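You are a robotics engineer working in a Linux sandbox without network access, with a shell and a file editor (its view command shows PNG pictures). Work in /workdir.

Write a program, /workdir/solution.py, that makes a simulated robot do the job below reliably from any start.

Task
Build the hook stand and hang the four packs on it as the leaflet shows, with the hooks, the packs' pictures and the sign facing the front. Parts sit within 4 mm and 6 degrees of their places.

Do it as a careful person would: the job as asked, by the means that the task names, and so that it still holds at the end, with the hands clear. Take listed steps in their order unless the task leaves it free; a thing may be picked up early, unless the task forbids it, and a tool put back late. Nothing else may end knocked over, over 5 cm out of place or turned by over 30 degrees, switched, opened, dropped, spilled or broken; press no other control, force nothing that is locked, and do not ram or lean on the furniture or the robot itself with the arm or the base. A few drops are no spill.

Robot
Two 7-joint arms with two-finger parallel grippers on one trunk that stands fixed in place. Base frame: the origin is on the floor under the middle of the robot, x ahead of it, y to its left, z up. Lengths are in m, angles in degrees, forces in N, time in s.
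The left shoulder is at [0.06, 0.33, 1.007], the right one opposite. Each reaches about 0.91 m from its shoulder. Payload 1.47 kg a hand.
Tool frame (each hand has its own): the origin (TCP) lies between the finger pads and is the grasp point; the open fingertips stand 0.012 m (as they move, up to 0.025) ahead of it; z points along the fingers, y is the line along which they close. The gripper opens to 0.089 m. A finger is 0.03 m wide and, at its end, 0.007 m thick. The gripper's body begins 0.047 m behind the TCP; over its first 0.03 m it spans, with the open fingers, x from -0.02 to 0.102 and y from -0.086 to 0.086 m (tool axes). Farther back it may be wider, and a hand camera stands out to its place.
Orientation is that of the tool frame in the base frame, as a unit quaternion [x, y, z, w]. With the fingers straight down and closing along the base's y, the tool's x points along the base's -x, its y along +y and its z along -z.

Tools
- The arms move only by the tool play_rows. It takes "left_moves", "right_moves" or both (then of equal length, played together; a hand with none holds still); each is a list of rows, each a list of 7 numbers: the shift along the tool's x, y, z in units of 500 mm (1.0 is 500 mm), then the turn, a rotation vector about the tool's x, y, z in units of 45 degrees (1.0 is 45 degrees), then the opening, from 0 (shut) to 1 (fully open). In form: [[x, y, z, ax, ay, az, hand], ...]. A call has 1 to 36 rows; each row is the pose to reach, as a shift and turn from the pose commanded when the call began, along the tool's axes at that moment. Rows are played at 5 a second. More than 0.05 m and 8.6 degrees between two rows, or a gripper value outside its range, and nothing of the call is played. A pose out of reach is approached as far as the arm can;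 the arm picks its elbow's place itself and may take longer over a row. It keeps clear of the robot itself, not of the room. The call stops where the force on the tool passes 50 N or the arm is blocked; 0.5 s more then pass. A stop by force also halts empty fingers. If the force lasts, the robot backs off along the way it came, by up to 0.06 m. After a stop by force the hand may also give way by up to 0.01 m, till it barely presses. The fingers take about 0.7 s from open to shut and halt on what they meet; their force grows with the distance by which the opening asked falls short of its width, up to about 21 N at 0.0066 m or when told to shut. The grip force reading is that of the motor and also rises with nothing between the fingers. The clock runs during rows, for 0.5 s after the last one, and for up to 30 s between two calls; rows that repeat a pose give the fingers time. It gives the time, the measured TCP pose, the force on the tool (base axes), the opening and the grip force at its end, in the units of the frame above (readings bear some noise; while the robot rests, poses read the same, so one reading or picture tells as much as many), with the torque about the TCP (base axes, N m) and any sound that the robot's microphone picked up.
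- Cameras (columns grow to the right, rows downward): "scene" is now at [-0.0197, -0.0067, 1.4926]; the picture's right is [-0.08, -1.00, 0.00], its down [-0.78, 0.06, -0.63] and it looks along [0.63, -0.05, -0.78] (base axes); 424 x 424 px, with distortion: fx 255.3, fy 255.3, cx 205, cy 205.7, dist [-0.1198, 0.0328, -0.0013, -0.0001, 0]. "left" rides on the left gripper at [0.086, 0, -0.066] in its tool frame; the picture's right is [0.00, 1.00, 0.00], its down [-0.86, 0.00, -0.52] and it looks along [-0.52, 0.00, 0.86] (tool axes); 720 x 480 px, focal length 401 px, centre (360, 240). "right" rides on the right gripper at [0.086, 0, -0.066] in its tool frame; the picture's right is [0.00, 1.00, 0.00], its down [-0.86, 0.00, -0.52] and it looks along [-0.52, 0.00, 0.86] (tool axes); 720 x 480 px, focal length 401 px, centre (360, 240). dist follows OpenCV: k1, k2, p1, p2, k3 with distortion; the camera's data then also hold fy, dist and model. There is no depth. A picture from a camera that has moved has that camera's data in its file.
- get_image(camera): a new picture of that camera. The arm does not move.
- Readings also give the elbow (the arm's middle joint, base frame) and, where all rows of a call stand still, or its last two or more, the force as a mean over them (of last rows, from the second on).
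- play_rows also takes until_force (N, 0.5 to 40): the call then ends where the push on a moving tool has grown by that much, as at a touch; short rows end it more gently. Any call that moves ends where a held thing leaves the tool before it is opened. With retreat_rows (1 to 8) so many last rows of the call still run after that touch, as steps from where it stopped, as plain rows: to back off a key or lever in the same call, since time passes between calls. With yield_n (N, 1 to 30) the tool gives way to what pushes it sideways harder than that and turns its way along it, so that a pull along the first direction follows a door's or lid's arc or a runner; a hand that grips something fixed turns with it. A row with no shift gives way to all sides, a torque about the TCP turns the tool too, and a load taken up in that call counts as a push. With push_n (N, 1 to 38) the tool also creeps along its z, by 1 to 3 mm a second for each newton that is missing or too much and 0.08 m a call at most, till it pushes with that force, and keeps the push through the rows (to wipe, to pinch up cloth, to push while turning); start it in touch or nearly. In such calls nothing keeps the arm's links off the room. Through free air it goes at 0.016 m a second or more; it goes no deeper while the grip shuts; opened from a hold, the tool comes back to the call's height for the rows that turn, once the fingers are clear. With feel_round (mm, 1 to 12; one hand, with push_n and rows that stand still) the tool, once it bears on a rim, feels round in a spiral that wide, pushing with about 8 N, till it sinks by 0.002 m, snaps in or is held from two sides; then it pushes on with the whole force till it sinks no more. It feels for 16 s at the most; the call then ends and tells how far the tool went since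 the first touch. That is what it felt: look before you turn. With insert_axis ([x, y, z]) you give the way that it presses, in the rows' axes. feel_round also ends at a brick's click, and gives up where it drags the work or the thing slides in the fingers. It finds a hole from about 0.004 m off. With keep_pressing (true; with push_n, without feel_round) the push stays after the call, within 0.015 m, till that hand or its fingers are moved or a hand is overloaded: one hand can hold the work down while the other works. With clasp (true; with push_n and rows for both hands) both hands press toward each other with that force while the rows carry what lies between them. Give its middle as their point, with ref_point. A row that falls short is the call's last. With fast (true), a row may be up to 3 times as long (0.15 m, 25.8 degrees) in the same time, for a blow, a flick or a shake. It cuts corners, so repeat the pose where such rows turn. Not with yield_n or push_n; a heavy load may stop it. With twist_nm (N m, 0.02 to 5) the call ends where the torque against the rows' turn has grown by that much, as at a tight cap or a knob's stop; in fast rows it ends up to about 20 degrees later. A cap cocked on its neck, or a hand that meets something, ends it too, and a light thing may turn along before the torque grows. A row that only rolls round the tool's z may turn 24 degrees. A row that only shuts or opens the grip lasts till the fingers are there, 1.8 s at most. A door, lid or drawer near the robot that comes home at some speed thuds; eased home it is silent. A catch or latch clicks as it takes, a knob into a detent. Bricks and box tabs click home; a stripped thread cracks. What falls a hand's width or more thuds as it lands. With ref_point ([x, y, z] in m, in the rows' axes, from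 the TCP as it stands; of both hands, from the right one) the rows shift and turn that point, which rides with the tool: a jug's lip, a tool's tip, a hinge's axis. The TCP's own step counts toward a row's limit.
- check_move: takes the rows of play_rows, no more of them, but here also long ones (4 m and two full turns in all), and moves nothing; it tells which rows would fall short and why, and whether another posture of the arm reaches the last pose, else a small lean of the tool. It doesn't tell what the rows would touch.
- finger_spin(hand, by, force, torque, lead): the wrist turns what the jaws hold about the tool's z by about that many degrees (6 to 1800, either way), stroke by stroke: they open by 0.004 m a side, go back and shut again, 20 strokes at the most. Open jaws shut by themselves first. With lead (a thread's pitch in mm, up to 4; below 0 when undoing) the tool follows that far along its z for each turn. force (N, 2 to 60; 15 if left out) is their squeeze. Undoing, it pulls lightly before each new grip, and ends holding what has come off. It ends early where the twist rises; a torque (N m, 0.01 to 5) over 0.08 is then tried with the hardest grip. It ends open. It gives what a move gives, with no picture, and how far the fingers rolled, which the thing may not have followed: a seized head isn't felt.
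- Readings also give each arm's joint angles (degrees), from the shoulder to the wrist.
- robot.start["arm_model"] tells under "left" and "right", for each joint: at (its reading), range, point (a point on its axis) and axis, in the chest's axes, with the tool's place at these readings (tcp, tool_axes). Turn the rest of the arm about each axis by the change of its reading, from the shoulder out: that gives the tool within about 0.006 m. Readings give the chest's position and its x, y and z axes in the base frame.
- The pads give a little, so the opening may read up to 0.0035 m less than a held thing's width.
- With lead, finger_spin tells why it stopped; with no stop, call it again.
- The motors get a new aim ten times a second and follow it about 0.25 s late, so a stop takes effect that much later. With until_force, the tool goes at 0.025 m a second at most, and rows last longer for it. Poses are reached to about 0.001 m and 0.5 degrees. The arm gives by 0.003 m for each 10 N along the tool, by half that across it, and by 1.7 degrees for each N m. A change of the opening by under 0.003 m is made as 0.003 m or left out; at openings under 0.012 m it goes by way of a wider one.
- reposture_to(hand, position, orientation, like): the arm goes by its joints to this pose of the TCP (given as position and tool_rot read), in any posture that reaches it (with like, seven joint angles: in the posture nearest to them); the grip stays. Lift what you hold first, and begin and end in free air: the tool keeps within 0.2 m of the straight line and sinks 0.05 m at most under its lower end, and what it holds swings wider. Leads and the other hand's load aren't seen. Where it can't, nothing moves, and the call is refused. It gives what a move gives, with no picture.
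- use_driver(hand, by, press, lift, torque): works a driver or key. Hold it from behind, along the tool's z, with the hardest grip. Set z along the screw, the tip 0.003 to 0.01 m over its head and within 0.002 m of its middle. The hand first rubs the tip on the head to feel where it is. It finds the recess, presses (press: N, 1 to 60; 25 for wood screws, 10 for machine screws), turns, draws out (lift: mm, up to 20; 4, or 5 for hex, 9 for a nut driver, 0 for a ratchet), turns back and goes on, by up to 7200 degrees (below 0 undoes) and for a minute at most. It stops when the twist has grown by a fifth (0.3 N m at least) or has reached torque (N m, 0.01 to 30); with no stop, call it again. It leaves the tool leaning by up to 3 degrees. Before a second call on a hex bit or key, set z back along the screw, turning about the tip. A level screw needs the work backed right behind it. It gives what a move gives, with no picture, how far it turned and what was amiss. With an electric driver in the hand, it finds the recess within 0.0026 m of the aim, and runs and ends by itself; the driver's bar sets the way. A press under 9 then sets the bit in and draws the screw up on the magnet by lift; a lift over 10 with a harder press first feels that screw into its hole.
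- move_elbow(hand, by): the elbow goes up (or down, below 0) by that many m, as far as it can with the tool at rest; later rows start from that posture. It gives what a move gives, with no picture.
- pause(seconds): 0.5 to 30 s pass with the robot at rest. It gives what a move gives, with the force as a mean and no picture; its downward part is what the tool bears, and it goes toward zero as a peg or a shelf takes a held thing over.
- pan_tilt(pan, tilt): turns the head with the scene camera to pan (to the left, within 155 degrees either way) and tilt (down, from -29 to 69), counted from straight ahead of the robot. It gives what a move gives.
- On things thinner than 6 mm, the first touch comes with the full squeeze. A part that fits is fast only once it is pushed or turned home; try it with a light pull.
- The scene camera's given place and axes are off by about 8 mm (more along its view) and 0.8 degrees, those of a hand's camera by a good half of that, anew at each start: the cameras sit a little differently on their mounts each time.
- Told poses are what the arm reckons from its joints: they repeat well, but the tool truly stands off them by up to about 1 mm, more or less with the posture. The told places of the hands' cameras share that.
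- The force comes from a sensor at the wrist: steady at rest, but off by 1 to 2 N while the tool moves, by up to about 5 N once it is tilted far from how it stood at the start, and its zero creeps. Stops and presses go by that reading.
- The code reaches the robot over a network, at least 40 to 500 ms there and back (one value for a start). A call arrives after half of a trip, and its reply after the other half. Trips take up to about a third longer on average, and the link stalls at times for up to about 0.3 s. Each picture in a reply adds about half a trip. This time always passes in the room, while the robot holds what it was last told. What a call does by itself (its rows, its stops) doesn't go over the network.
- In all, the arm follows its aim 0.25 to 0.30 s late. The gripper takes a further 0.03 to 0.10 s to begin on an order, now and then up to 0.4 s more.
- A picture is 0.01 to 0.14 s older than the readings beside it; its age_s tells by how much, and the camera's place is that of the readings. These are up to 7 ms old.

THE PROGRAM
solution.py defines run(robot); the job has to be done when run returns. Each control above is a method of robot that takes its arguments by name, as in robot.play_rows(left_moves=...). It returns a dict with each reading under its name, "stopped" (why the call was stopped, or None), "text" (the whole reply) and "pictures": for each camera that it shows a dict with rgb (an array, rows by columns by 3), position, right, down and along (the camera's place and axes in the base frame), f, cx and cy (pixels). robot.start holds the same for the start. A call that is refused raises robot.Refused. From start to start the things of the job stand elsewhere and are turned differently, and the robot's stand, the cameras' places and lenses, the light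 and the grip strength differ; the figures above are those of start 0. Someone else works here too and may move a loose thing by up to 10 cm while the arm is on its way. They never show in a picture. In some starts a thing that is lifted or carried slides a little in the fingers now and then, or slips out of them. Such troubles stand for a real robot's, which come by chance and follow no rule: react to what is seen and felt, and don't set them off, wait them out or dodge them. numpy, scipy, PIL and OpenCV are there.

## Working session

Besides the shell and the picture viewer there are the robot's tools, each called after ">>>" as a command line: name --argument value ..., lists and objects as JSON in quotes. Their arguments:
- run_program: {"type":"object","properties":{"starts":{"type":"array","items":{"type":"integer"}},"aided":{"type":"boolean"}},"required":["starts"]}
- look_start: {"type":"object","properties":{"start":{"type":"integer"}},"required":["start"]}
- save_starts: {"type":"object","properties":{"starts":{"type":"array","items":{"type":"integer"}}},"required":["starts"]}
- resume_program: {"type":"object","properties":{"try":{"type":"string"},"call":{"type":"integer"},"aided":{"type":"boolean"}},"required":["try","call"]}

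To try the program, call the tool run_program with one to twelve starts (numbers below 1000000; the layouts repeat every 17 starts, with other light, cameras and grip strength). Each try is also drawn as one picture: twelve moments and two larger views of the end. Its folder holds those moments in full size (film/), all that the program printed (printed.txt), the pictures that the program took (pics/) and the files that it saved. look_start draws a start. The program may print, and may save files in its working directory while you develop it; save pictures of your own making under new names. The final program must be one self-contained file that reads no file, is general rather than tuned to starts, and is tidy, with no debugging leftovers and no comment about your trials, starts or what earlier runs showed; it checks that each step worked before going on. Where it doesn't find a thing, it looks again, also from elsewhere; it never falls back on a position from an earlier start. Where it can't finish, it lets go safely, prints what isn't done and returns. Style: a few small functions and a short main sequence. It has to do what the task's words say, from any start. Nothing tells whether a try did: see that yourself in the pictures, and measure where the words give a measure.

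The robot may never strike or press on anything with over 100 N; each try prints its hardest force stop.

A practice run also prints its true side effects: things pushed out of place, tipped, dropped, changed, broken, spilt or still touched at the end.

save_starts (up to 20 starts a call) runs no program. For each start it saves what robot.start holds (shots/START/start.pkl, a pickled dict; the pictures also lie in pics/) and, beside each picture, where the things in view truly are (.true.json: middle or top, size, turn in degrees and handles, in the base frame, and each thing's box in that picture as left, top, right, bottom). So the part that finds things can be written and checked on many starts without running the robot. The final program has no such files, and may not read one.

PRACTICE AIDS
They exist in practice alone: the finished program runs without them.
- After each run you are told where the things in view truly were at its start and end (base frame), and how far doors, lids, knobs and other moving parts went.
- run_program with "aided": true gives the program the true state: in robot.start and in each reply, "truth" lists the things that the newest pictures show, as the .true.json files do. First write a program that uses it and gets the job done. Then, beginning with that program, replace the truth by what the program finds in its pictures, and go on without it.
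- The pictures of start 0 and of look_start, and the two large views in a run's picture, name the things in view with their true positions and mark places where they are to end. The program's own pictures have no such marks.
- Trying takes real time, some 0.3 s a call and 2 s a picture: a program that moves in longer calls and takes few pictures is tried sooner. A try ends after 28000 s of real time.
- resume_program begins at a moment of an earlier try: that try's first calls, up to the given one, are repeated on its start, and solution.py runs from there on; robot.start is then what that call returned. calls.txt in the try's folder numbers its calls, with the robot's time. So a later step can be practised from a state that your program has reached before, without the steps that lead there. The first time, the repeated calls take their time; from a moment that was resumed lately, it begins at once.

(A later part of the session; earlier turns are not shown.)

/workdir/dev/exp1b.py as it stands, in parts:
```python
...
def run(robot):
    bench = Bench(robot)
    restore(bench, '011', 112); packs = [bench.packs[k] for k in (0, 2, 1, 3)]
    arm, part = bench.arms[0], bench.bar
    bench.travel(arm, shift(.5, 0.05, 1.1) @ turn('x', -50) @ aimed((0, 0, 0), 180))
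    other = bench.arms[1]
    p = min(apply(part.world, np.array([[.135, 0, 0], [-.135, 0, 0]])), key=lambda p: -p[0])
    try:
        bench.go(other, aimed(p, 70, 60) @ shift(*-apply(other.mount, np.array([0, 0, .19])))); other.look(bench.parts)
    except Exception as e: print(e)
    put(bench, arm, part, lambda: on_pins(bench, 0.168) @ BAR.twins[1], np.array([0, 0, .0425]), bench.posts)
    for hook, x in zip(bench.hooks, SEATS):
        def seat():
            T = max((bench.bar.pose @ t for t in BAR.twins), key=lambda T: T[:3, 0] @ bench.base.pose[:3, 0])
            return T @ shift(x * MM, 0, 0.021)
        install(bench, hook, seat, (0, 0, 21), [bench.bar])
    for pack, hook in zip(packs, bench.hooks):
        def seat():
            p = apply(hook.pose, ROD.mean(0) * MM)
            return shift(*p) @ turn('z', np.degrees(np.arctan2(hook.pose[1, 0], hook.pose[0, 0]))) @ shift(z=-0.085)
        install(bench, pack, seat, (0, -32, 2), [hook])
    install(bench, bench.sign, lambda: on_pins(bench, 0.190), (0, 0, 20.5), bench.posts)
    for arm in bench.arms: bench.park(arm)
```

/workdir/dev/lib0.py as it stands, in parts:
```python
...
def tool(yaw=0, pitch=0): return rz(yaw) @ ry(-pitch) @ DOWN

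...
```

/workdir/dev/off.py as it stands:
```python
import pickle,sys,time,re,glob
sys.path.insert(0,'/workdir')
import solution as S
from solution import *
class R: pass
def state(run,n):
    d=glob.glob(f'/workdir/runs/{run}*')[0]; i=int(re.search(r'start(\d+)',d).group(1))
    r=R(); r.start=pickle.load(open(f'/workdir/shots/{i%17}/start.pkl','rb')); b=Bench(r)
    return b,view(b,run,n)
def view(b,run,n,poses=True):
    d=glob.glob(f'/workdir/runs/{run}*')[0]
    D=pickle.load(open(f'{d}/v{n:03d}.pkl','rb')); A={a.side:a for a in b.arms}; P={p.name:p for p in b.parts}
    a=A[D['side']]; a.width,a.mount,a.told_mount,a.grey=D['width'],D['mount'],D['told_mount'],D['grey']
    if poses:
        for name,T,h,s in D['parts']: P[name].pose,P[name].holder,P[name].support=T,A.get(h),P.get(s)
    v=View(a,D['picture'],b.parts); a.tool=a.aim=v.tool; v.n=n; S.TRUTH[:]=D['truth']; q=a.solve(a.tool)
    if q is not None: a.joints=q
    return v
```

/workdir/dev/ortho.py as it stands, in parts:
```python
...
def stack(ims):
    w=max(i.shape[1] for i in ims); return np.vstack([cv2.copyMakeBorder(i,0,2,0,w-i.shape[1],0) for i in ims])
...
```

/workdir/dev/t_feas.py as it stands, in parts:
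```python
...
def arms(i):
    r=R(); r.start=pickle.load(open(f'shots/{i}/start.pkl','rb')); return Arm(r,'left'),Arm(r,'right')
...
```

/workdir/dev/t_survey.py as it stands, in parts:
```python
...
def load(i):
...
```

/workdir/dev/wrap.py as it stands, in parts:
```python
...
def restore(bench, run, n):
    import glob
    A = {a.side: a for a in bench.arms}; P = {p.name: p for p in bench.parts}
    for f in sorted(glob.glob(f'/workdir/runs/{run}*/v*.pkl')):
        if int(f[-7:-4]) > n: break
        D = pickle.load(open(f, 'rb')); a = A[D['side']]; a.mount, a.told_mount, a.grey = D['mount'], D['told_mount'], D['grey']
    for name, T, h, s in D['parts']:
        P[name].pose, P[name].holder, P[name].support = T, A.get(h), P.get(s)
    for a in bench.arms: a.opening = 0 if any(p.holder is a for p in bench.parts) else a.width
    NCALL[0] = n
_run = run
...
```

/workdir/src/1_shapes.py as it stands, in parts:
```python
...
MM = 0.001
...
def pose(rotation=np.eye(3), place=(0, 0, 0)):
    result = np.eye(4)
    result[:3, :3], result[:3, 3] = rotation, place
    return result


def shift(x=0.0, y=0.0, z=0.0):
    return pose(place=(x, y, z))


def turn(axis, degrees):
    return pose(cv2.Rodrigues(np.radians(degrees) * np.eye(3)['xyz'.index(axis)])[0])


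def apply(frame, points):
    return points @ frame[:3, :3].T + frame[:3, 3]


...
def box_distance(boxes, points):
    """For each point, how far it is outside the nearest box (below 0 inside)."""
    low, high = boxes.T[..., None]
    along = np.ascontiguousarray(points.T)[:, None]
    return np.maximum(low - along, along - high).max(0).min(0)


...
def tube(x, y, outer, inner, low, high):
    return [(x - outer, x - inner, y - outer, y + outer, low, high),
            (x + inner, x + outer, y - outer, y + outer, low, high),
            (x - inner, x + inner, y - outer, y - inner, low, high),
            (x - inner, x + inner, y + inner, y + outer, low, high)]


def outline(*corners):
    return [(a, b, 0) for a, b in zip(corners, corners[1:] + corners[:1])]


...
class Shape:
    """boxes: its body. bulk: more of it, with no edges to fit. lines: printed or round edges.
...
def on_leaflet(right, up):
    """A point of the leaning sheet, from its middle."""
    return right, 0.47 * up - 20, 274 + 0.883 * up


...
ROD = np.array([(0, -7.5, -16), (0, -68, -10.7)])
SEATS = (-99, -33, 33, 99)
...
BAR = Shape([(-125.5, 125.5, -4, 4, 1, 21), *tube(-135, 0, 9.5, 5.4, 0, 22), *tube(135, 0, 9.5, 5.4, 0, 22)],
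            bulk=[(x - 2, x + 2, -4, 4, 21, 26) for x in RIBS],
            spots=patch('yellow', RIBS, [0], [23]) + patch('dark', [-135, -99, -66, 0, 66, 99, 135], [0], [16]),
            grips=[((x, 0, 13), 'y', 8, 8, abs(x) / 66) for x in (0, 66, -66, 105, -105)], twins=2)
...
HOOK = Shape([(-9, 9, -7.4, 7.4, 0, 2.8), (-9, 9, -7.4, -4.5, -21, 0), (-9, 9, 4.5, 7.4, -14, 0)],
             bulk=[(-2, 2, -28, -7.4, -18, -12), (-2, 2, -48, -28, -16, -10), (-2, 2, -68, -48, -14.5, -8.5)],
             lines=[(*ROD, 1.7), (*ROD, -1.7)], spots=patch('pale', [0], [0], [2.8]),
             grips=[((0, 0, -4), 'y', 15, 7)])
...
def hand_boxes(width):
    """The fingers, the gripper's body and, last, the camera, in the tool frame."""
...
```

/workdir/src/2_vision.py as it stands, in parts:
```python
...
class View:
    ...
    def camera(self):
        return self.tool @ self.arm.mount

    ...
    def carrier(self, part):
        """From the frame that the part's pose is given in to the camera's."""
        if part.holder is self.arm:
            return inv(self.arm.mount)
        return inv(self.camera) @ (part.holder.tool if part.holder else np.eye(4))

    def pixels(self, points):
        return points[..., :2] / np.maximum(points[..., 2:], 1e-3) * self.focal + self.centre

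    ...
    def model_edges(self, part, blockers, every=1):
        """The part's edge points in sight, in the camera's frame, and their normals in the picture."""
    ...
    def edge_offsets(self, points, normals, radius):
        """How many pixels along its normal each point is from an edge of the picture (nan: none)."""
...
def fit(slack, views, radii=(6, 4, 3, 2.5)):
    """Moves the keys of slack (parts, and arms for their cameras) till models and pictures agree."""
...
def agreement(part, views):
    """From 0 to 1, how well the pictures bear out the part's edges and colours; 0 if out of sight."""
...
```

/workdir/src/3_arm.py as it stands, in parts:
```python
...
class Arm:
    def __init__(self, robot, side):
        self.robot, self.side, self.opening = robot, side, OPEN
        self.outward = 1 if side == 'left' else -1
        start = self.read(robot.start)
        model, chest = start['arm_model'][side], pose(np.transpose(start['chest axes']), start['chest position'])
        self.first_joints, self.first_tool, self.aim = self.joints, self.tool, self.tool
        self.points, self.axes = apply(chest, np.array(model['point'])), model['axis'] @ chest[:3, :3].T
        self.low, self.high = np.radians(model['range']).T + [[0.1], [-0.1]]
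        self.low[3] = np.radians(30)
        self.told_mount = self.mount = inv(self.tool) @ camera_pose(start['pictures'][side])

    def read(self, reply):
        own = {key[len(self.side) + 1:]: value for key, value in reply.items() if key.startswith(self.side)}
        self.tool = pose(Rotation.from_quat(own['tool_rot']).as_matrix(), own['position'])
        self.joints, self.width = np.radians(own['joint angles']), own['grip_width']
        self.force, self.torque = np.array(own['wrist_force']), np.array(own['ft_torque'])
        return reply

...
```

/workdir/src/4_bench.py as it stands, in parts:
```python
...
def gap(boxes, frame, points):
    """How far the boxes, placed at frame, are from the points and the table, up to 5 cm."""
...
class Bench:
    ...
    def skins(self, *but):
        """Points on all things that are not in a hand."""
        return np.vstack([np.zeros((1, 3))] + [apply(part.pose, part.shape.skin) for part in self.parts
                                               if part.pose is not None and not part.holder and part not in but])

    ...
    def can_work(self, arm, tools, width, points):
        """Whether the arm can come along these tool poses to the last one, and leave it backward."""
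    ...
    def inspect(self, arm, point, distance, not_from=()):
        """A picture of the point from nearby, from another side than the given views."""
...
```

```bash
cd /workdir && cat > tmp/t.py <<'E'
exec(open('dev/off.py').read())
b,v=state('012',128); arm=b.arms[0]; part=b.hooks[0]; pts=b.skins(part)
seat=max((b.bar.pose @ t for t in BAR.twins), key=lambda T: T[:3, 0] @ b.base.pose[:3, 0])@shift(-.099,0,.021)
for g in HOOK.grasps:
    T=part.pose@g.entry; U=seat@g.tool
    if g.tool[2,2]<-.999 and not g.cost:
        print('own %.4f'%box_distance(hand_boxes(g.width), apply(inv(g.tool), part.shape.skin)).min(),[gap(hand_boxes(g.width+.01),X@shift(z=z),pts).round(4) for X in (T,U) for z in (0,-.055)], b.can_work(arm,[shift(z=.046)@U,U],.025,pts), b.can_work(arm,[shift(z=.05)@T,T],.029,pts))
print(hand_boxes(.015)*1000)
E
OMP_NUM_THREADS=1 python3 tmp/t.py | head -12; cat > dev/ov.py <<'E'
import cv2,sys,glob,numpy as np,os
# usage: run n[:cx,cy] ...   (crop centre in 720x480 upright coords -> 2x crop)
if os.path.exists('/workdir/tmp/a.png'): os.remove('/workdir/tmp/a.png')
d=glob.glob(f'/workdir/runs/{sys.argv[1]}*')[0]; T=[]
for a in sys.argv[2:]:
    n,*c=a.split(':'); im=cv2.imread(f'{d}/ov{int(n):03d}.jpg')
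    if c: x,y=[int(v)*2 for v in c[0].split(',')]; im=cv2.copyMakeBorder(im,200,200,300,300,0)[y:y+400,x:x+600]
    else: im=cv2.resize(im,(600,400),interpolation=cv2.INTER_AREA)
    im=im.copy(); cv2.putText(im,n,(5,390),0,.6,(0,0,255),2); T.append(im)
w=min(len(T),2 if len(T)<=4 else 3)
while len(T)%w: T.append(T[0]*0)
cv2.imwrite('/workdir/tmp/a.png',np.vstack([np.hstack(T[i:i+w]) for i in range(0,len(T),w)]))
E
python3 dev/ov.py 012 117 120 124 128
```

```text
own 0.0001 [np.float64(0.0085), np.float64(0.0413), np.float64(0.0085), np.float64(0.0248)] True True
own 0.0001 [np.float64(0.0085), np.float64(0.0413), np.float64(0.0085), np.float64(0.0248)] True True
[[[ -15.    15. ]
  [   7.5   14.5]
  [  15.    25. ]]

 [[ -15.    15. ]
  [   7.5   20. ]
  [ -15.    15. ]]

 [[ -15.    15. ]
  [   7.5   32.5]
```

View /workdir/tmp/a.png

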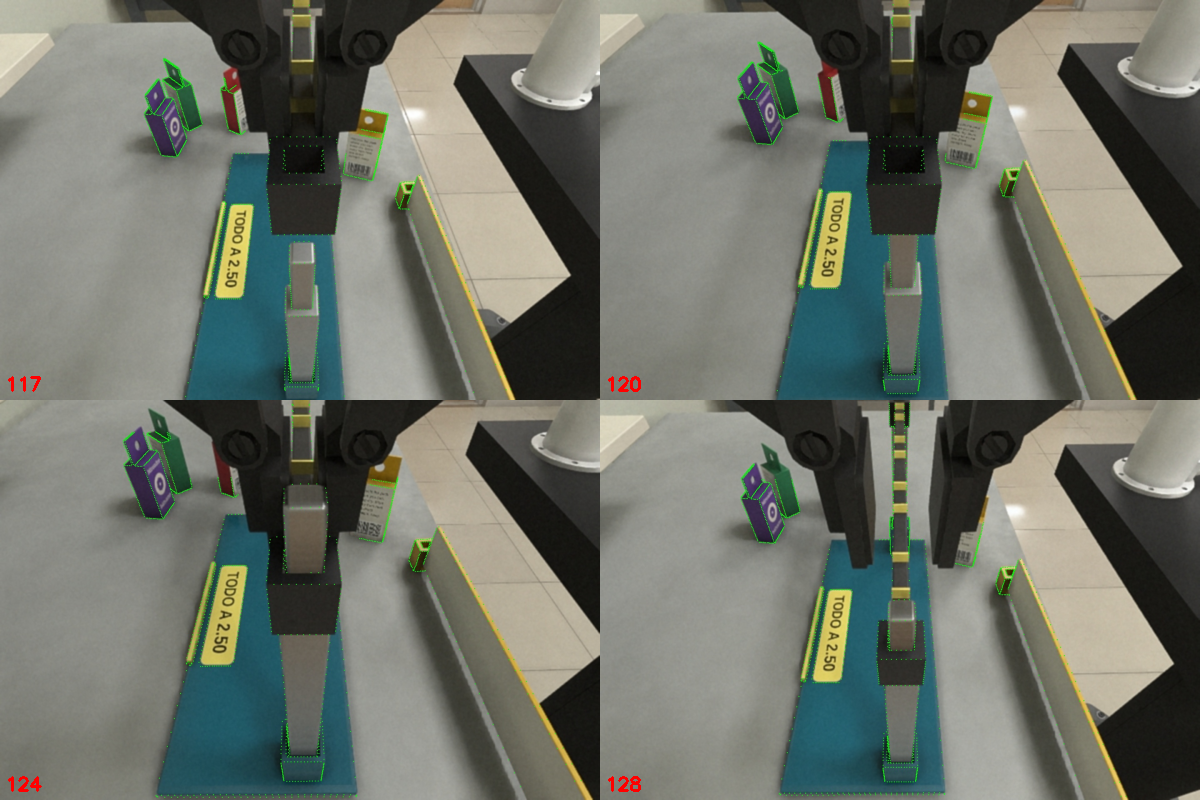

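```bash
cd /workdir && python3 - <<'E'
s=open('src/3_arm.py').read()
s=s.replace("self.first_joints, self.first_tool, self.aim = self.joints, self.tool, self.tool\n","self.first_joints, self.aim = np.radians(model['at']), self.tool\n        self.first_tool = chest @ pose(Rotation.from_matrix(np.transpose(model['tool_axes'])).as_matrix(), model['tcp'])\n")
s=s.replace("        self.low, self.high =","        self.axes /= norm(self.axes, axis=1, keepdims=True)\n        self.low, self.high =")
open('src/3_arm.py','w').write(s)
s=open('dev/exp1b.py').read()
a=s.index("    arm, part = bench.arms[0], bench.bar"); b=s.index("    for hook, x in")
s=(s[:a]+s[b:]).replace("'011', 112","'01[12]', 128")
open('dev/exp1b.py','w').write(s)
E
cat src/[1-5]*.py dev/exp1b.py dev/wrap.py > solution.py; tail -3 runs/012*/calls.txt | cut -c1-150
```

```text
127 247.8 s play_rows
128 249.2 s pause
129 249.7 s get_image
```

```bash
cd /workdir && sed -i 's/    NCALL\[0\] = n$/    NCALL[0] = n + 1/' dev/wrap.py && sed -i "s/'01\[12\]', 128/'01[12]', 129/" dev/exp1b.py && cat src/[1-5]*.py dev/exp1b.py dev/wrap.py > solution.py
```

```text
(no output)
```

>>> resume_program --try "012_start9" --call 129 --aided true

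```text
start 9: the program ran to its end; ended at 491 s after 148 calls; force stops 0; side effects: none; picture: runs/013_start9/film.png
truly, at the start (base frame, m): stand base middle [0.533, -0.011, 0.765], turned 89.0 degrees; stand post middle [0.562, 0.37, 0.853], turned -109.0 degrees; stand post middle [0.533, 0.284, 0.853], turned -109.0 degrees; cross bar middle [0.774, 0.11, 0.753], turned -66.0 degrees; display hook middle [0.47, 0.429, 0.78], turned -109.0 degrees; display hook middle [0.455, 0.384, 0.78], turned -109.0 degrees; display hook middle [0.44, 0.338, 0.78], turned -109.0 degrees; display hook middle [0.424, 0.293, 0.78], turned -109.0 degrees; hair tie pack middle [0.589, -0.242, 0.788], turned 57.0 degrees; dental floss pack middle [0.674, -0.252, 0.788], turned -48.0 degrees; plaster pack middle [0.42, -0.134, 0.788], turned -21.0 degrees; lip balm pack middle [0.684, -0.191, 0.788], turned -99.0 degrees; offer sign middle [0.366, 0.058, 0.769], turned -88.0 degrees; parts board middle [0.49, 0.346, 0.765], turned -109.0 degrees
truly, at the end (base frame, m): stand base middle [0.533, -0.011, 0.765], turned 89.0 degrees; stand post middle [0.5, -0.146, 0.849], turned -91.0 degrees; stand post middle [0.506, 0.124, 0.849], turned -91.0 degrees; cross bar middle [0.503, -0.011, 0.921], turned -91.0 degrees; display hook middle [0.536, 0.088, 0.92], turned 89.0 degrees; display hook middle [0.534, 0.022, 0.92], turned 89.0 degrees; display hook middle [0.533, -0.044, 0.92], turned 89.0 degrees; display hook middle [0.532, -0.111, 0.92], turned 89.0 degrees; hair tie pack middle [0.542, -0.112, 0.876], turned 88.0 degrees; dental floss pack middle [0.674, -0.252, 0.788], turned -48.0 degrees; plaster pack middle [0.42, -0.134, 0.788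], turned -21.0 degrees; lip balm pack middle [0.684, -0.191, 0.788], turned -99.0 degrees; offer sign middle [0.366, 0.058, 0.769], turned -88.0 degrees; leaflet middle [0.933, 0.068, 1.013], turned -89.0 degrees; parts board middle [0.489, 0.347, 0.765], turned -109.0 degrees
```

```bash
cd /workdir && grep -v '^ *$' runs/013*/printed.txt | grep -v "until_force': 6.*w [0-9.]*  $" | cut -c1-200 | head -150
```

```text
#130 PLAN hook 1 left w 15 at [ 3.1  0.  13.7] tilt 10 cam [-1.   0.   0.2] (0,) 0.1s
  v136 fit hook 1 moved [ 0.5  0.2 -0.1][ 0.1  0.2 -1.2] agree 0.85 err [0.9 0.4 0.9] yaw -0.8 tilt 0.2/2
  width 0.0148 off [ 0.4  0.  -0. ][-0.1  0.   0.2] f [-0.7 -1.1  0.6]
  v144 fit hook 1 moved [ 0.5  0.1 -0.4][ 0.   0.1 -0.1] agree 0.72 err [-0.2 -0.2 -0.3] yaw 0.3 tilt 0.3/0
  f [-0.5 -0.9  0.1] 0.0148
  v149 fit hook 1 moved [-0.2 -0.   0.4][-0.  -0.2  0. ] agree 0.44 err [ 0.4  0.6 -0.8] yaw 0.1 tilt 0.3/0
  v149 fit cross bar moved [0.8 0.  0. ][-0.   0.1  0. ] agree 0.36 err [ 0.2 -0.5  1.8] yaw -0.1 tilt 0.2/0
  v152 fit hook 1 moved [-0.   0.   0.1][ 0.  -0.1 -0. ] agree 0.42 err [ 0.1  0.3 -0.5] yaw 0.0 tilt 0.3/0
  v152 fit cross bar moved [0.2 0.1 0. ][0.  0.1 0.1] agree 0.33 err [ 0.3 -0.7  1.8] yaw 0.0 tilt 0.3/0
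  mouth [ 0.6  0.1 22.7][ 0.1 -0.1  0. ]
  #154 play_rows left {'until_force': 5} f [-0.3 -0.9  1.2] w 14.8  
  seat [ 0.2 -0.  -0.3][ 0.1 -0.1  0. ]
  v156 fit hook 1 moved [-0.   0.1  0. ][ 0.  -0.1 -0. ] agree 0.39 err [0.2 0.3 0.4] yaw 0.1 tilt 0.3/0
  v156 fit cross bar moved [ 0.  -0.1 -0. ][-0.1 -0.   0. ] agree 0.33 err [ 0.3 -0.8  1.8] yaw 0.0 tilt 0.1/0
  v160 fit hook 1 moved [ 0.  -0.2 -0. ][ 0.2  0.  -1.1] agree 0.80 err [ 0.3 -0.3  1.3] yaw -1.1 tilt 0.2/3
  end [ 0.5 -0.4 -0.4][ 0.  -0.2 -1.1]
#160 PLAN hook 2 left w 15 at [-0.  0. 14.] tilt 0 cam [1. 0. 0.] (0,) 0.0s
  v166 fit hook 2 moved [-0.4  0.1 -0. ][ 0.2 -0.1  1.7] agree 0.69 err [-0.1  0.3  0.8] yaw 2.0 tilt 0.2/2
  width 0.0148 off [-0.3  0.   0.2][-0.   0.2  0.2] f [-0.8 -1.   0.7]
  v174 fit hook 2 moved [-0.3 -0.  -0.6][-0.1 -0.6 -0.1] agree 0.85 err [ 0.3  1.9 -0.6] yaw -0.9 tilt 0.7/0
  f [-0.2 -0.7  0.1] 0.0148
  v179 fit hook 2 moved [0.6 0.  0.2][ 0.1 -2.   0.1] agree 0.43 err [ 0.2 -0.3 -0.8] yaw 0.2 tilt 2.1/0
  v179 fit cross bar moved [-1.2 -0.2 -0.1][ 0.1  0.3 -0.1] agree 0.54 err [0.1 0.4 1.7] yaw -0.0 tilt 0.4/0
  v182 fit hook 2 moved [0.1 0.1 0.2][0.1 0.1 0. ] agree 0.46 err [ 0.1  0.1 -0.5] yaw 0.2 tilt 0.3/2
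  v182 fit cross bar moved [ 0.   0.1 -0. ][0.  0.1 0. ] agree 0.42 err [0.2 0.3 1.6] yaw -0.0 tilt 0.4/0
  mouth [ 0.5 -0.3 23. ][0.1 0.2 0.2]
  #184 play_rows left {'until_force': 5} f [-0.2 -0.2  2. ] w 14.8  
  seat [ 0.2 -0.3 -0.3][-0.   0.2  0.2]
  v186 fit hook 2 moved [0.1 0.1 0.1][0.1 0.3 0. ] agree 0.42 err [0.2 0.1 0.3] yaw 0.3 tilt 0.2/2
  v186 fit cross bar moved [-0.4  0.2 -0.1][-0.1 -0.  -0. ] agree 0.14 err [0.4 0.7 1.6] yaw -0.1 tilt 0.4/0
  v190 fit hook 2 moved [ 0.5 -0.3 -0.1][ 0.2 -0.1  1.3] agree 0.92 err [0.4 1.3 1.1] yaw 1.6 tilt 0.1/3
  end [ 0.3 -0.3 -0.2][0.2 0.3 1.6]
#190 PLAN hook 3 left w 15 at [-0.  0. 14.] tilt -0 cam [-1.  0. -0.] (0,) 0.1s
  v195 fit hook 3 moved [ 0.6 -0.1 -0. ][ 0.1  0.2 -1.8] agree 0.78 err [0.4 1.7 0.8] yaw -1.5 tilt 0.2/2
  width 0.0148 off [ 0.1  0.2 -0.3][-0.2 -0.3  0. ] f [ 0.1 -0.6  0.8]
  v203 fit hook 3 moved [-0.4  0.   0.8][ 0.2  3.6 -0.3] agree 0.91 err [1.2 0.8 0.6] yaw 0.3 tilt 3.8/0
  f [-0.1 -0.7  0.1] 0.0148
  v207 fit hook 3 moved [-0.2  0.   0.2][-0.  -0.5 -0. ] agree 0.82 err [-0.1 -1.1  1. ] yaw -0.0 tilt 0.9/4
  v207 fit cross bar moved [ 1.6 -0.2 -0.1][ 0.  -0.4  0. ] agree 0.46 err [ 0.2 -0.8  1.5] yaw -0.1 tilt 0.2/0
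  v210 fit hook 3 moved [-0.3 -0.   0.3][-0.  -0.1 -0. ] agree 0.87 err [-0.  -1.5  1. ] yaw -0.1 tilt 0.5/3
  v210 fit cross bar moved [0.1 0.  0. ][-0.1 -0.  -0.1] agree 0.44 err [ 0.2 -0.9  1.5] yaw -0.1 tilt 0.1/0
  mouth [-0.2  0.6 23.2][-0.2 -0.1  0.1]
  #212 play_rows left {'until_force': 5} f [-0.5 -0.2  0.8] w 14.8 stopped in row 8 (left hand): the force on the tool changed by as much as was asked; the commanded pose now lies on the row's line, a
  seat [-0.3 -0.3  1.6][-0.2 -0.1  0.1]
  v214 fit hook 3 moved [-0.3 -0.   0.3][-0.  -0.4  0. ] agree 0.42 err [-0.4 -1.7  1.4] yaw -0.0 tilt 0.6/3
  v214 fit cross bar moved [ 0.2  0.1 -0. ][-0. -0. -0.] agree 0.20 err [ 0.3 -1.1  1.4] yaw -0.1 tilt 0.2/0
  v218 fit hook 3 moved [ 0.1 -0.1 -0.1][ 0.2  0.1 -1.4] agree 0.89 err [ 0.6 -2.4  3.2] yaw -1.4 tilt 0.4/3
  end [-0.  -0.4  1.8][-0.2 -0.4 -1.2]
#218 PLAN hook 4 left w 15 at [-0.  0. 14.] tilt -0 cam [-1.  0. -0.] (0,) 0.1s
  v224 fit hook 4 moved [ 1.1 -0.7 -0. ][-0.   0.1 -0.7] agree 0.71 err [-0.2  0.3  0.9] yaw -0.3 tilt 0.0/3
  width 0.0148 off [ 0.7 -0.   0.5][-0.1 -0.3  0. ] f [ 0.1 -0.9  1.3]
  v232 fit hook 4 moved [-0.7  0.1  0.8][ 0.1  1.1 -0.1] agree 0.85 err [ 0.   1.2 -0.1] yaw -0.5 tilt 1.1/1
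  f [ 0.1 -1.   0.2] 0.0148
  v237 fit hook 4 moved [0.1 0.  0.3][ 0.   0.9 -0.1] agree 0.81 err [-0.1 -0.5  0.5] yaw 0.1 tilt 0.9/2
  v237 fit cross bar moved [-0.5  0.1  0. ][-0.  0. -0.] agree 0.20 err [ 0.4 -0.6  1.5] yaw -0.2 tilt 0.1/0
  v240 fit hook 4 moved [-0.3 -0.   0.2][-0.   0.3  0. ] agree 0.37 err [-0.5 -1.1  0.4] yaw 0.1 tilt 0.7/2
  v240 fit cross bar moved [ 0.1 -0.1 -0. ][-0.  -0.1 -0. ] agree 0.08 err [ 0.2 -0.7  1.4] yaw -0.2 tilt 0.2/0
  mouth [-0.5  0.4 23.3][0.2 0.1 0.2]
  #242 play_rows left {'until_force': 5} f [-0.6 -0.6  4.4] w 14.8  
  seat [-0.1 -0.3  1.4][0.1 0.2 0.2]
  v244 fit hook 4 moved [-0.5  0.1  0.2][ 0.  -2.1 -0. ] agree 0.45 err [ 0.2 -1.2  0.8] yaw 0.0 tilt 1.7/2
  v244 fit cross bar moved [0.3 0.7 0. ][-0.   0.1  0.3] agree 0.22 err [-0.  -1.1  1.5] yaw 0.1 tilt 0.1/0
  v248 fit hook 4 moved [ 0.1  0.2 -0.1][ 0.1 -0.  -1.5] agree 0.91 err [-0.  -1.9  2.6] yaw -1.5 tilt 1.8/3
  end [ 0.2 -0.1  1.5][ 0.1 -1.8 -1.6]
#248 PLAN red pack right w 40 at [-0.  -0.  78.9] tilt 0 cam [-0. -1. -0.] (0,) 0.1s
  v253 fit red pack moved [ 0.1  0.9 -0.3][-0.  -0.  -0.2] agree 0.97 err [-0.2  1.2  0.2] yaw -0.2 tilt 0.1/0
  width 0.0389 off [-0.4  0.  -0.2][-0.  -0.3 -0. ] f [0.3 0.2 0.3]
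  v261 fit red pack moved [-0.4 -0.4 -0.5][-0.5  0.2 -0. ] agree 0.75 err [-0.8  0.8 -0.6] yaw -0.2 tilt 0.6/0
  f [0.5 0.3 0.2] 0.0389
  v266 fit red pack moved [-0.1  0.   0. ][ 0. -0.  0.] agree 0.76 err [-1.1  0.3 -0.8] yaw -0.1 tilt 0.3/1
  v266 fit hook 1 moved [0. 0. 0.][-0.  0.  0.] agree 0.00 err [ 0.3 -0.3  1.3] yaw -1.1 tilt 0.2/3
  v269 fit red pack moved [ 0.1  0.1 -0.1][-0.1 -0.1  0. ] agree 0.80 err [-1.1  0.3 -0.7] yaw -0.1 tilt 0.4/1
  v269 fit hook 1 moved [0. 0. 0.][-0.  0.  0.] agree 0.00 err [ 0.3 -0.3  1.3] yaw -1.1 tilt 0.2/3
  mouth [  0.1 -35.    1.8][-0.2 -0.3  0. ]
  #271 play_rows right {'until_force': 5} f [0.4 0.1 0.1] w 38.9  
  seat [0.4 1.1 0.2][-0.2 -0.3  0. ]
  v273 fit red pack moved [ 0.2  0.3 -0.6][-0.4 -0.1 -0. ] agree 0.74 err [-2.4  0.2 -1.4] yaw -0.1 tilt 0.8/1
  v273 fit hook 1 moved [0.6 0.2 0. ][-0.  -0.  -0.4] agree 0.14 err [0.2 0.1 1.3] yaw -1.5 tilt 0.2/3
  v277 fit red pack moved [-0.7 -2.9  0.2][-0.5  0.3 -0.7] agree 0.48 err [-0.9  0.8  3.8] yaw -0.8 tilt 1.2/1
  end [ 0.1 -2.6 -0.8][-1.2 -0.  -0.3]
Traceback (most recent call last):
  File "solution.py", line 942, in run
    try: _run(spy)
         ~~~~^^^^^
  File "solution.py", line 871, in run
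    install(bench, pack, seat, (0, -32, 2), [hook])
    ~~~~~~~^^^^^^^^^^^^^^^^^^^^^^^^^^^^^^^^^^^^^^^^
  File "solution.py", line 841, in install
    arm, grasp, k = bench.choose_grasp(part, ways)
                    ~~~~~~~~~~~~~~~~~~^^^^^^^^^^^^
  File "solution.py", line 925, in choose
    t = time.process_time(); r = _choose(self, part, *a, **k); T = part.pose @ r[1].tool
                                 ~~~~~~~^^^^^^^^^^^^^^^^^^^^^
  File "solution.py", line 700, in choose_grasp
    raise Trouble(f'no grasp takes the {part.name} to its place')
<run_path>.Trouble: no grasp takes the green pack to its place
END calls 277 real 193 cpu 11
```

```bash
cd /workdir && grep -h '#212' runs/013*/printed.txt; cat > tmp/t.py <<'E'
exec(open('dev/off.py').read())
b,v=state('013',277); arm=b.arms[1]; part=b.packs[2]; pts=b.skins(part); hook=b.hooks[1]
seat=shift(*apply(hook.pose, ROD.mean(0) * MM)) @ turn('z', 89) @ shift(z=-0.085)
for g in part.shape.grasps:
    T=part.pose@g.entry; U=seat@g.tool
    if g.tool[2,2]<-.999 and not g.cost:
        print('own %.4f'%box_distance(hand_boxes(g.width), apply(inv(g.tool), part.shape.skin)).min(),[float(gap(hand_boxes(g.width+.01),X@shift(z=z),pts).round(4)) for X in (T,U) for z in (0,-.055)], b.can_work(arm,[shift(z=.046)@U,U],.05,pts), b.can_work(arm,[shift(z=.05)@T,T],.054,pts))
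E
OMP_NUM_THREADS=1 python3 tmp/t.py; python3 dev/ov.py 013 195:360,220 207:360,200 210:360,200 218:360,220 269 277
```

```text
  #212 play_rows left {'until_force': 5} f [-0.5 -0.2  0.8] w 14.8 stopped in row 8 (left hand): the force on the tool changed by as much as was asked; the commanded pose now lies on the row's line, as far along as the tool got {'stopped in row 8 (left hand)': "the force on the tool changed by as much as was asked; the commanded pose now lies on the row's line, as far along as the tool got"}
own 0.0000 [0.0098, 0.0168, -0.0001, 0.0152] False True
own 0.0000 [0.0098, 0.0168, -0.0001, 0.0152] False True
```

View /workdir/tmp/a.png

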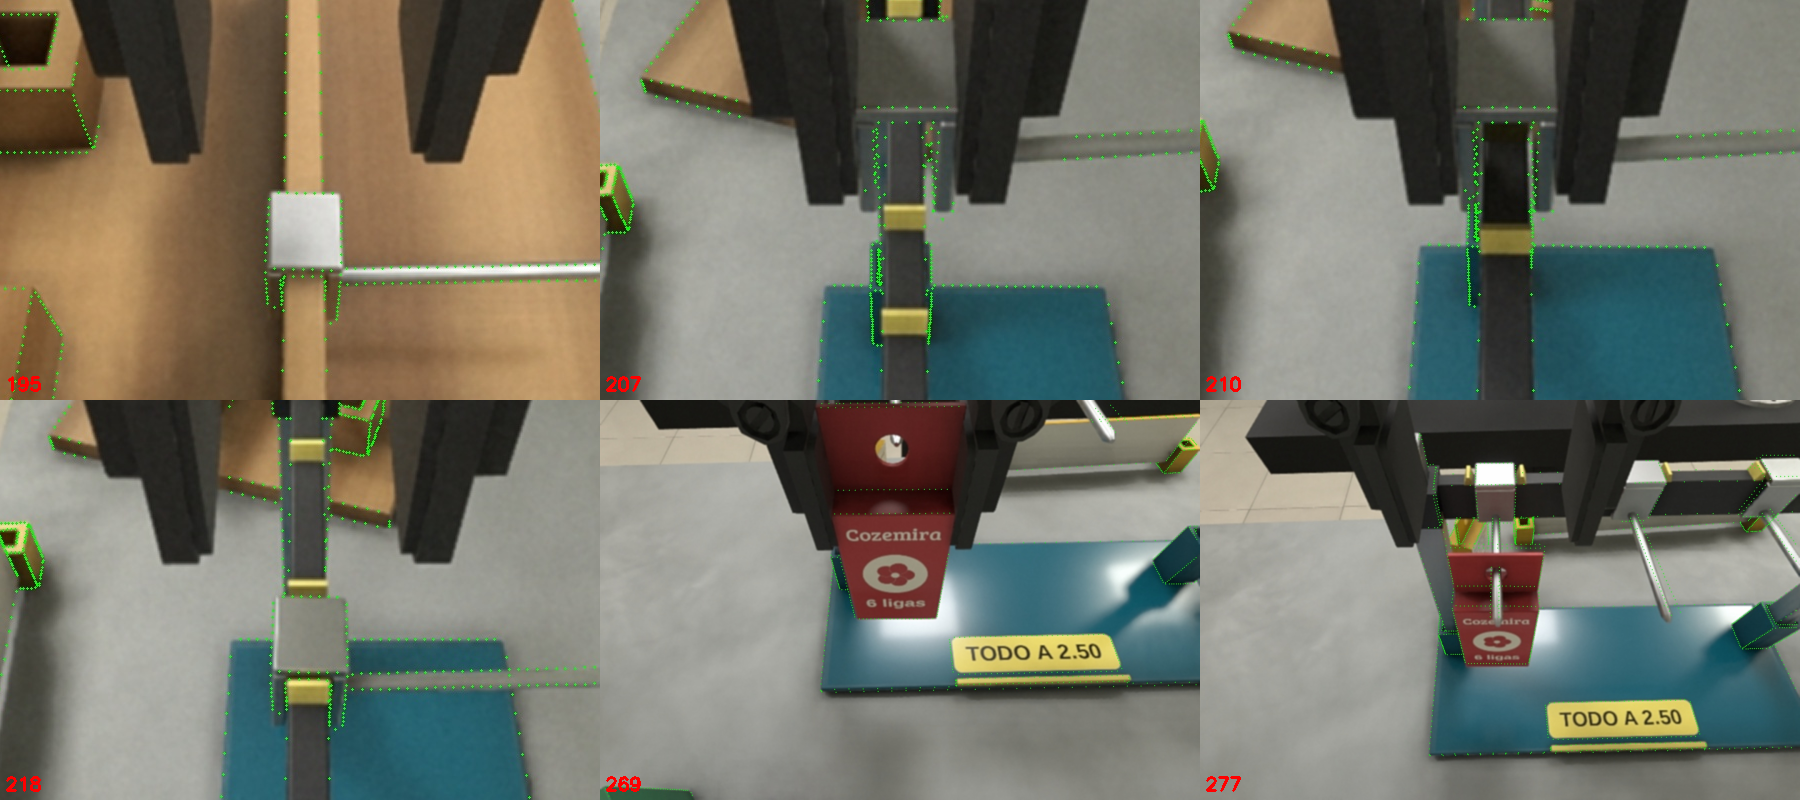

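```bash
cd /workdir && cat > dev/dims.py <<'E'
exec(open('dev/off.py').read())
np.set_printoptions(precision=2)
def hook(w=9,t=7.4,top=2.8,slot=4.5,fr=21,bk=20,z0=16,z1=10.7,L=68,r=1.7):
    R=((0,-t,-z0),(0,-L,-z1))
    return Shape([(-w,w,-t,t,0,top),(-w,w,-t,-slot,-fr,0),(-w,w,slot,t,-bk,0)],lines=[(*R,r),(*R,-r)])
def bar(t=4,lo=1,hi=21,o=9.5,i=5.4,h=22,rt=1.5,rh=26,rw=4,d=12):
    return Shape([(-135+o,135-o,-t,t,lo,hi),*tube(-135,0,o,i,0,h),*tube(135,0,o,i,0,h),*((s+e*d-rt,s+e*d+rt,-rw,rw,hi,rh) for s in SEATS for e in(1,-1))])
def pack(w=20,t=12,h=70,tt=1,H=97,z=85,r=5):
    return Shape([(-w,w,-t,t,0,h),(-w,w,-tt,tt,h,H)],lines=outline(*[(r*np.cos(a),0,z+r*np.sin(a)) for a in np.radians(range(0,360,20))]))
def base(L=155,W=65,t=7,lip=12.5,o=12.2,i=9.5,h=50,a=61,b=56,c=27):
    return Shape([(-L,L,-W,W,0,t),(-60,60,-W,-61,t,lip),*tube(-135,30,o,i,t,h),*tube(135,30,o,i,t,h)],lines=outline((-a,-b,t),(a,-b,t),(a,-c,t),(-a,-c,t)))
def post(w=7.8,h=159.5,p=4.8,H=202): return Shape([(-w,w,-w,w,0,h),(-p,p,-p,p,h,H)])
import inspect
for key in sys.argv[1:]:
    f=globals()[key]; P={k:v.default for k,v in inspect.signature(f).parameters.items()}; cases=[]
    for run in ('011','012','013'):
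        for fn in sorted(glob.glob(f'runs/{run}*/v*.pkl')):
            n=int(fn[-7:-4])
            if n<33: continue
            b,v=state(run,n)
            for p in b.parts:
                if key in p.name and norm(p.middle-v.camera[:3,3])<(.36 if key=='base' else .24) and agreement(p,[v])>.35: cases.append((p,v))
    cases=cases[::1+len(cases)//24]
    def cost(P,refit=False):
        sh=f(**P); e=[]
        for p,v in cases:
            p.shape=sh
            if refit: fit({p:(.001,.001,.0005,.02,.02,.02)},[v])
            pts,nn=v.model_edges(p,[q for q in v.parts if q is p or q is p.support or q.support is p])
            if len(pts): e.extend(np.nan_to_num(np.minimum(abs(v.edge_offsets(pts,nn,3)),2),nan=2)**2)
        return np.mean(e)
    c0=cost(P,True)
    for st in (1,.5,.25):
        c=cost(P,True)
        for k in P:
            for s in (st,-st):
                Q={**P,k:P[k]+s}; d=cost(Q)
                if d<c-.003: P,c=Q,d; break
    print(key,len(cases),'%.2f -> %.2f'%(c0,c),{k:round(v,2) for k,v in P.items()})
E
(OMP_NUM_THREADS=1 python3 dev/dims.py hook pack post & OMP_NUM_THREADS=1 python3 dev/dims.py bar base; wait)
```

```text
bar 12 0.98 -> 0.85 {'t': 4, 'lo': 1, 'hi': 21, 'o': 9.5, 'i': 5.4, 'h': 22, 'rt': 1.5, 'rh': 25, 'rw': 4, 'd': 12}
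base 18 0.99 -> 0.84 {'L': 155, 'W': 64.75, 't': 7.25, 'lip': 12.5, 'o': 12.2, 'i': 9.5, 'h': 50, 'a': 60, 'b': 55, 'c': 27}
hook 23 0.88 -> 0.76 {'w': 9, 't': 7.4, 'top': 2.8, 'slot': 4.5, 'fr': 19.75, 'bk': 20, 'z0': 16, 'z1': 10.7, 'L': 67, 'r': 1.7}
pack 14 0.65 -> 0.62 {'w': 20, 't': 12, 'h': 69.75, 'tt': 1, 'H': 97, 'z': 85, 'r': 5}
post 18 0.64 -> 0.62 {'w': 7.8, 'h': 159.5, 'p': 4.8, 'H': 202}/workdir/solution.py:103: RuntimeWarning: invalid value encountered in divide
  return np.c_[points, np.tile([*(b - a) / norm(b - a), radius], (count, 1))]
/workdir/solution.py:298: RuntimeWarning: invalid value encountered in cast
  exact = np.rint(self.pixels(points)).astype(int)
```

```bash
cd /workdir && cat > tmp/t.py <<'E'
exec(open('dev/off.py').read())
np.set_printoptions(precision=2)
ims=[]
for run in ('008','010','011'):
    b,v=state(run,32); b2,_=state(run,37); L=b2.leaflet
    raw=pickle.load(open(glob.glob(f'runs/{run}*')[0]+'/v032.pkl','rb'))['picture']['rgb']
    u,w=np.meshgrid(np.arange(100,205,.1),np.arange(-60,-110,-.1))
    ims.append(cv2.remap(np.float32(raw),np.float32(v.pixels(apply(v.carrier(L)@L.pose,np.stack(on_leaflet(u,w),-1)*MM))),None,cv2.INTER_CUBIC))
im=np.mean(ims,0); cv2.imwrite('tmp/a.png',np.clip(im[...,::-1]*1.3,0,255).astype('u1'))
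lin=(im/255)**2.2
def cross(p,lo,hi):
    q=p[lo:hi]; m=(q[0]+q[-1])/2; return lo+np.argmin(abs(q-m))
col=lin[:,130:180].mean((1,2)); top,bot=cross(col,20,80),cross(col,410,470); s=130/(bot-top); print(top,bot,s)
row=lin[350:400].mean((0,2)); l,r=cross(row,30,90),cross(row,960,1020); print(l,r,310/(r-l))
s=310/(r-l); mid=(top+bot)/2
def cen(x0,x1,y0,y1):
    p=lin[y0:y1,x0:x1,0].mean(1); p=p-np.linspace(p[0],p[-1],len(p)); return (mid-(y0+p@np.arange(len(p))/p.sum()))*s
print('sign',cen(480,560,120,190),'red',cen(180,270,205,335),'yellow',cen(580,670,205,335))
E
OMP_NUM_THREADS=1 python3 tmp/t.py
```

```text
50 436 0.33678756476683935
53 970 0.33805888767720826
sign 30.00024621390713 red -8.038824913164035 yellow -7.88671947670622
```

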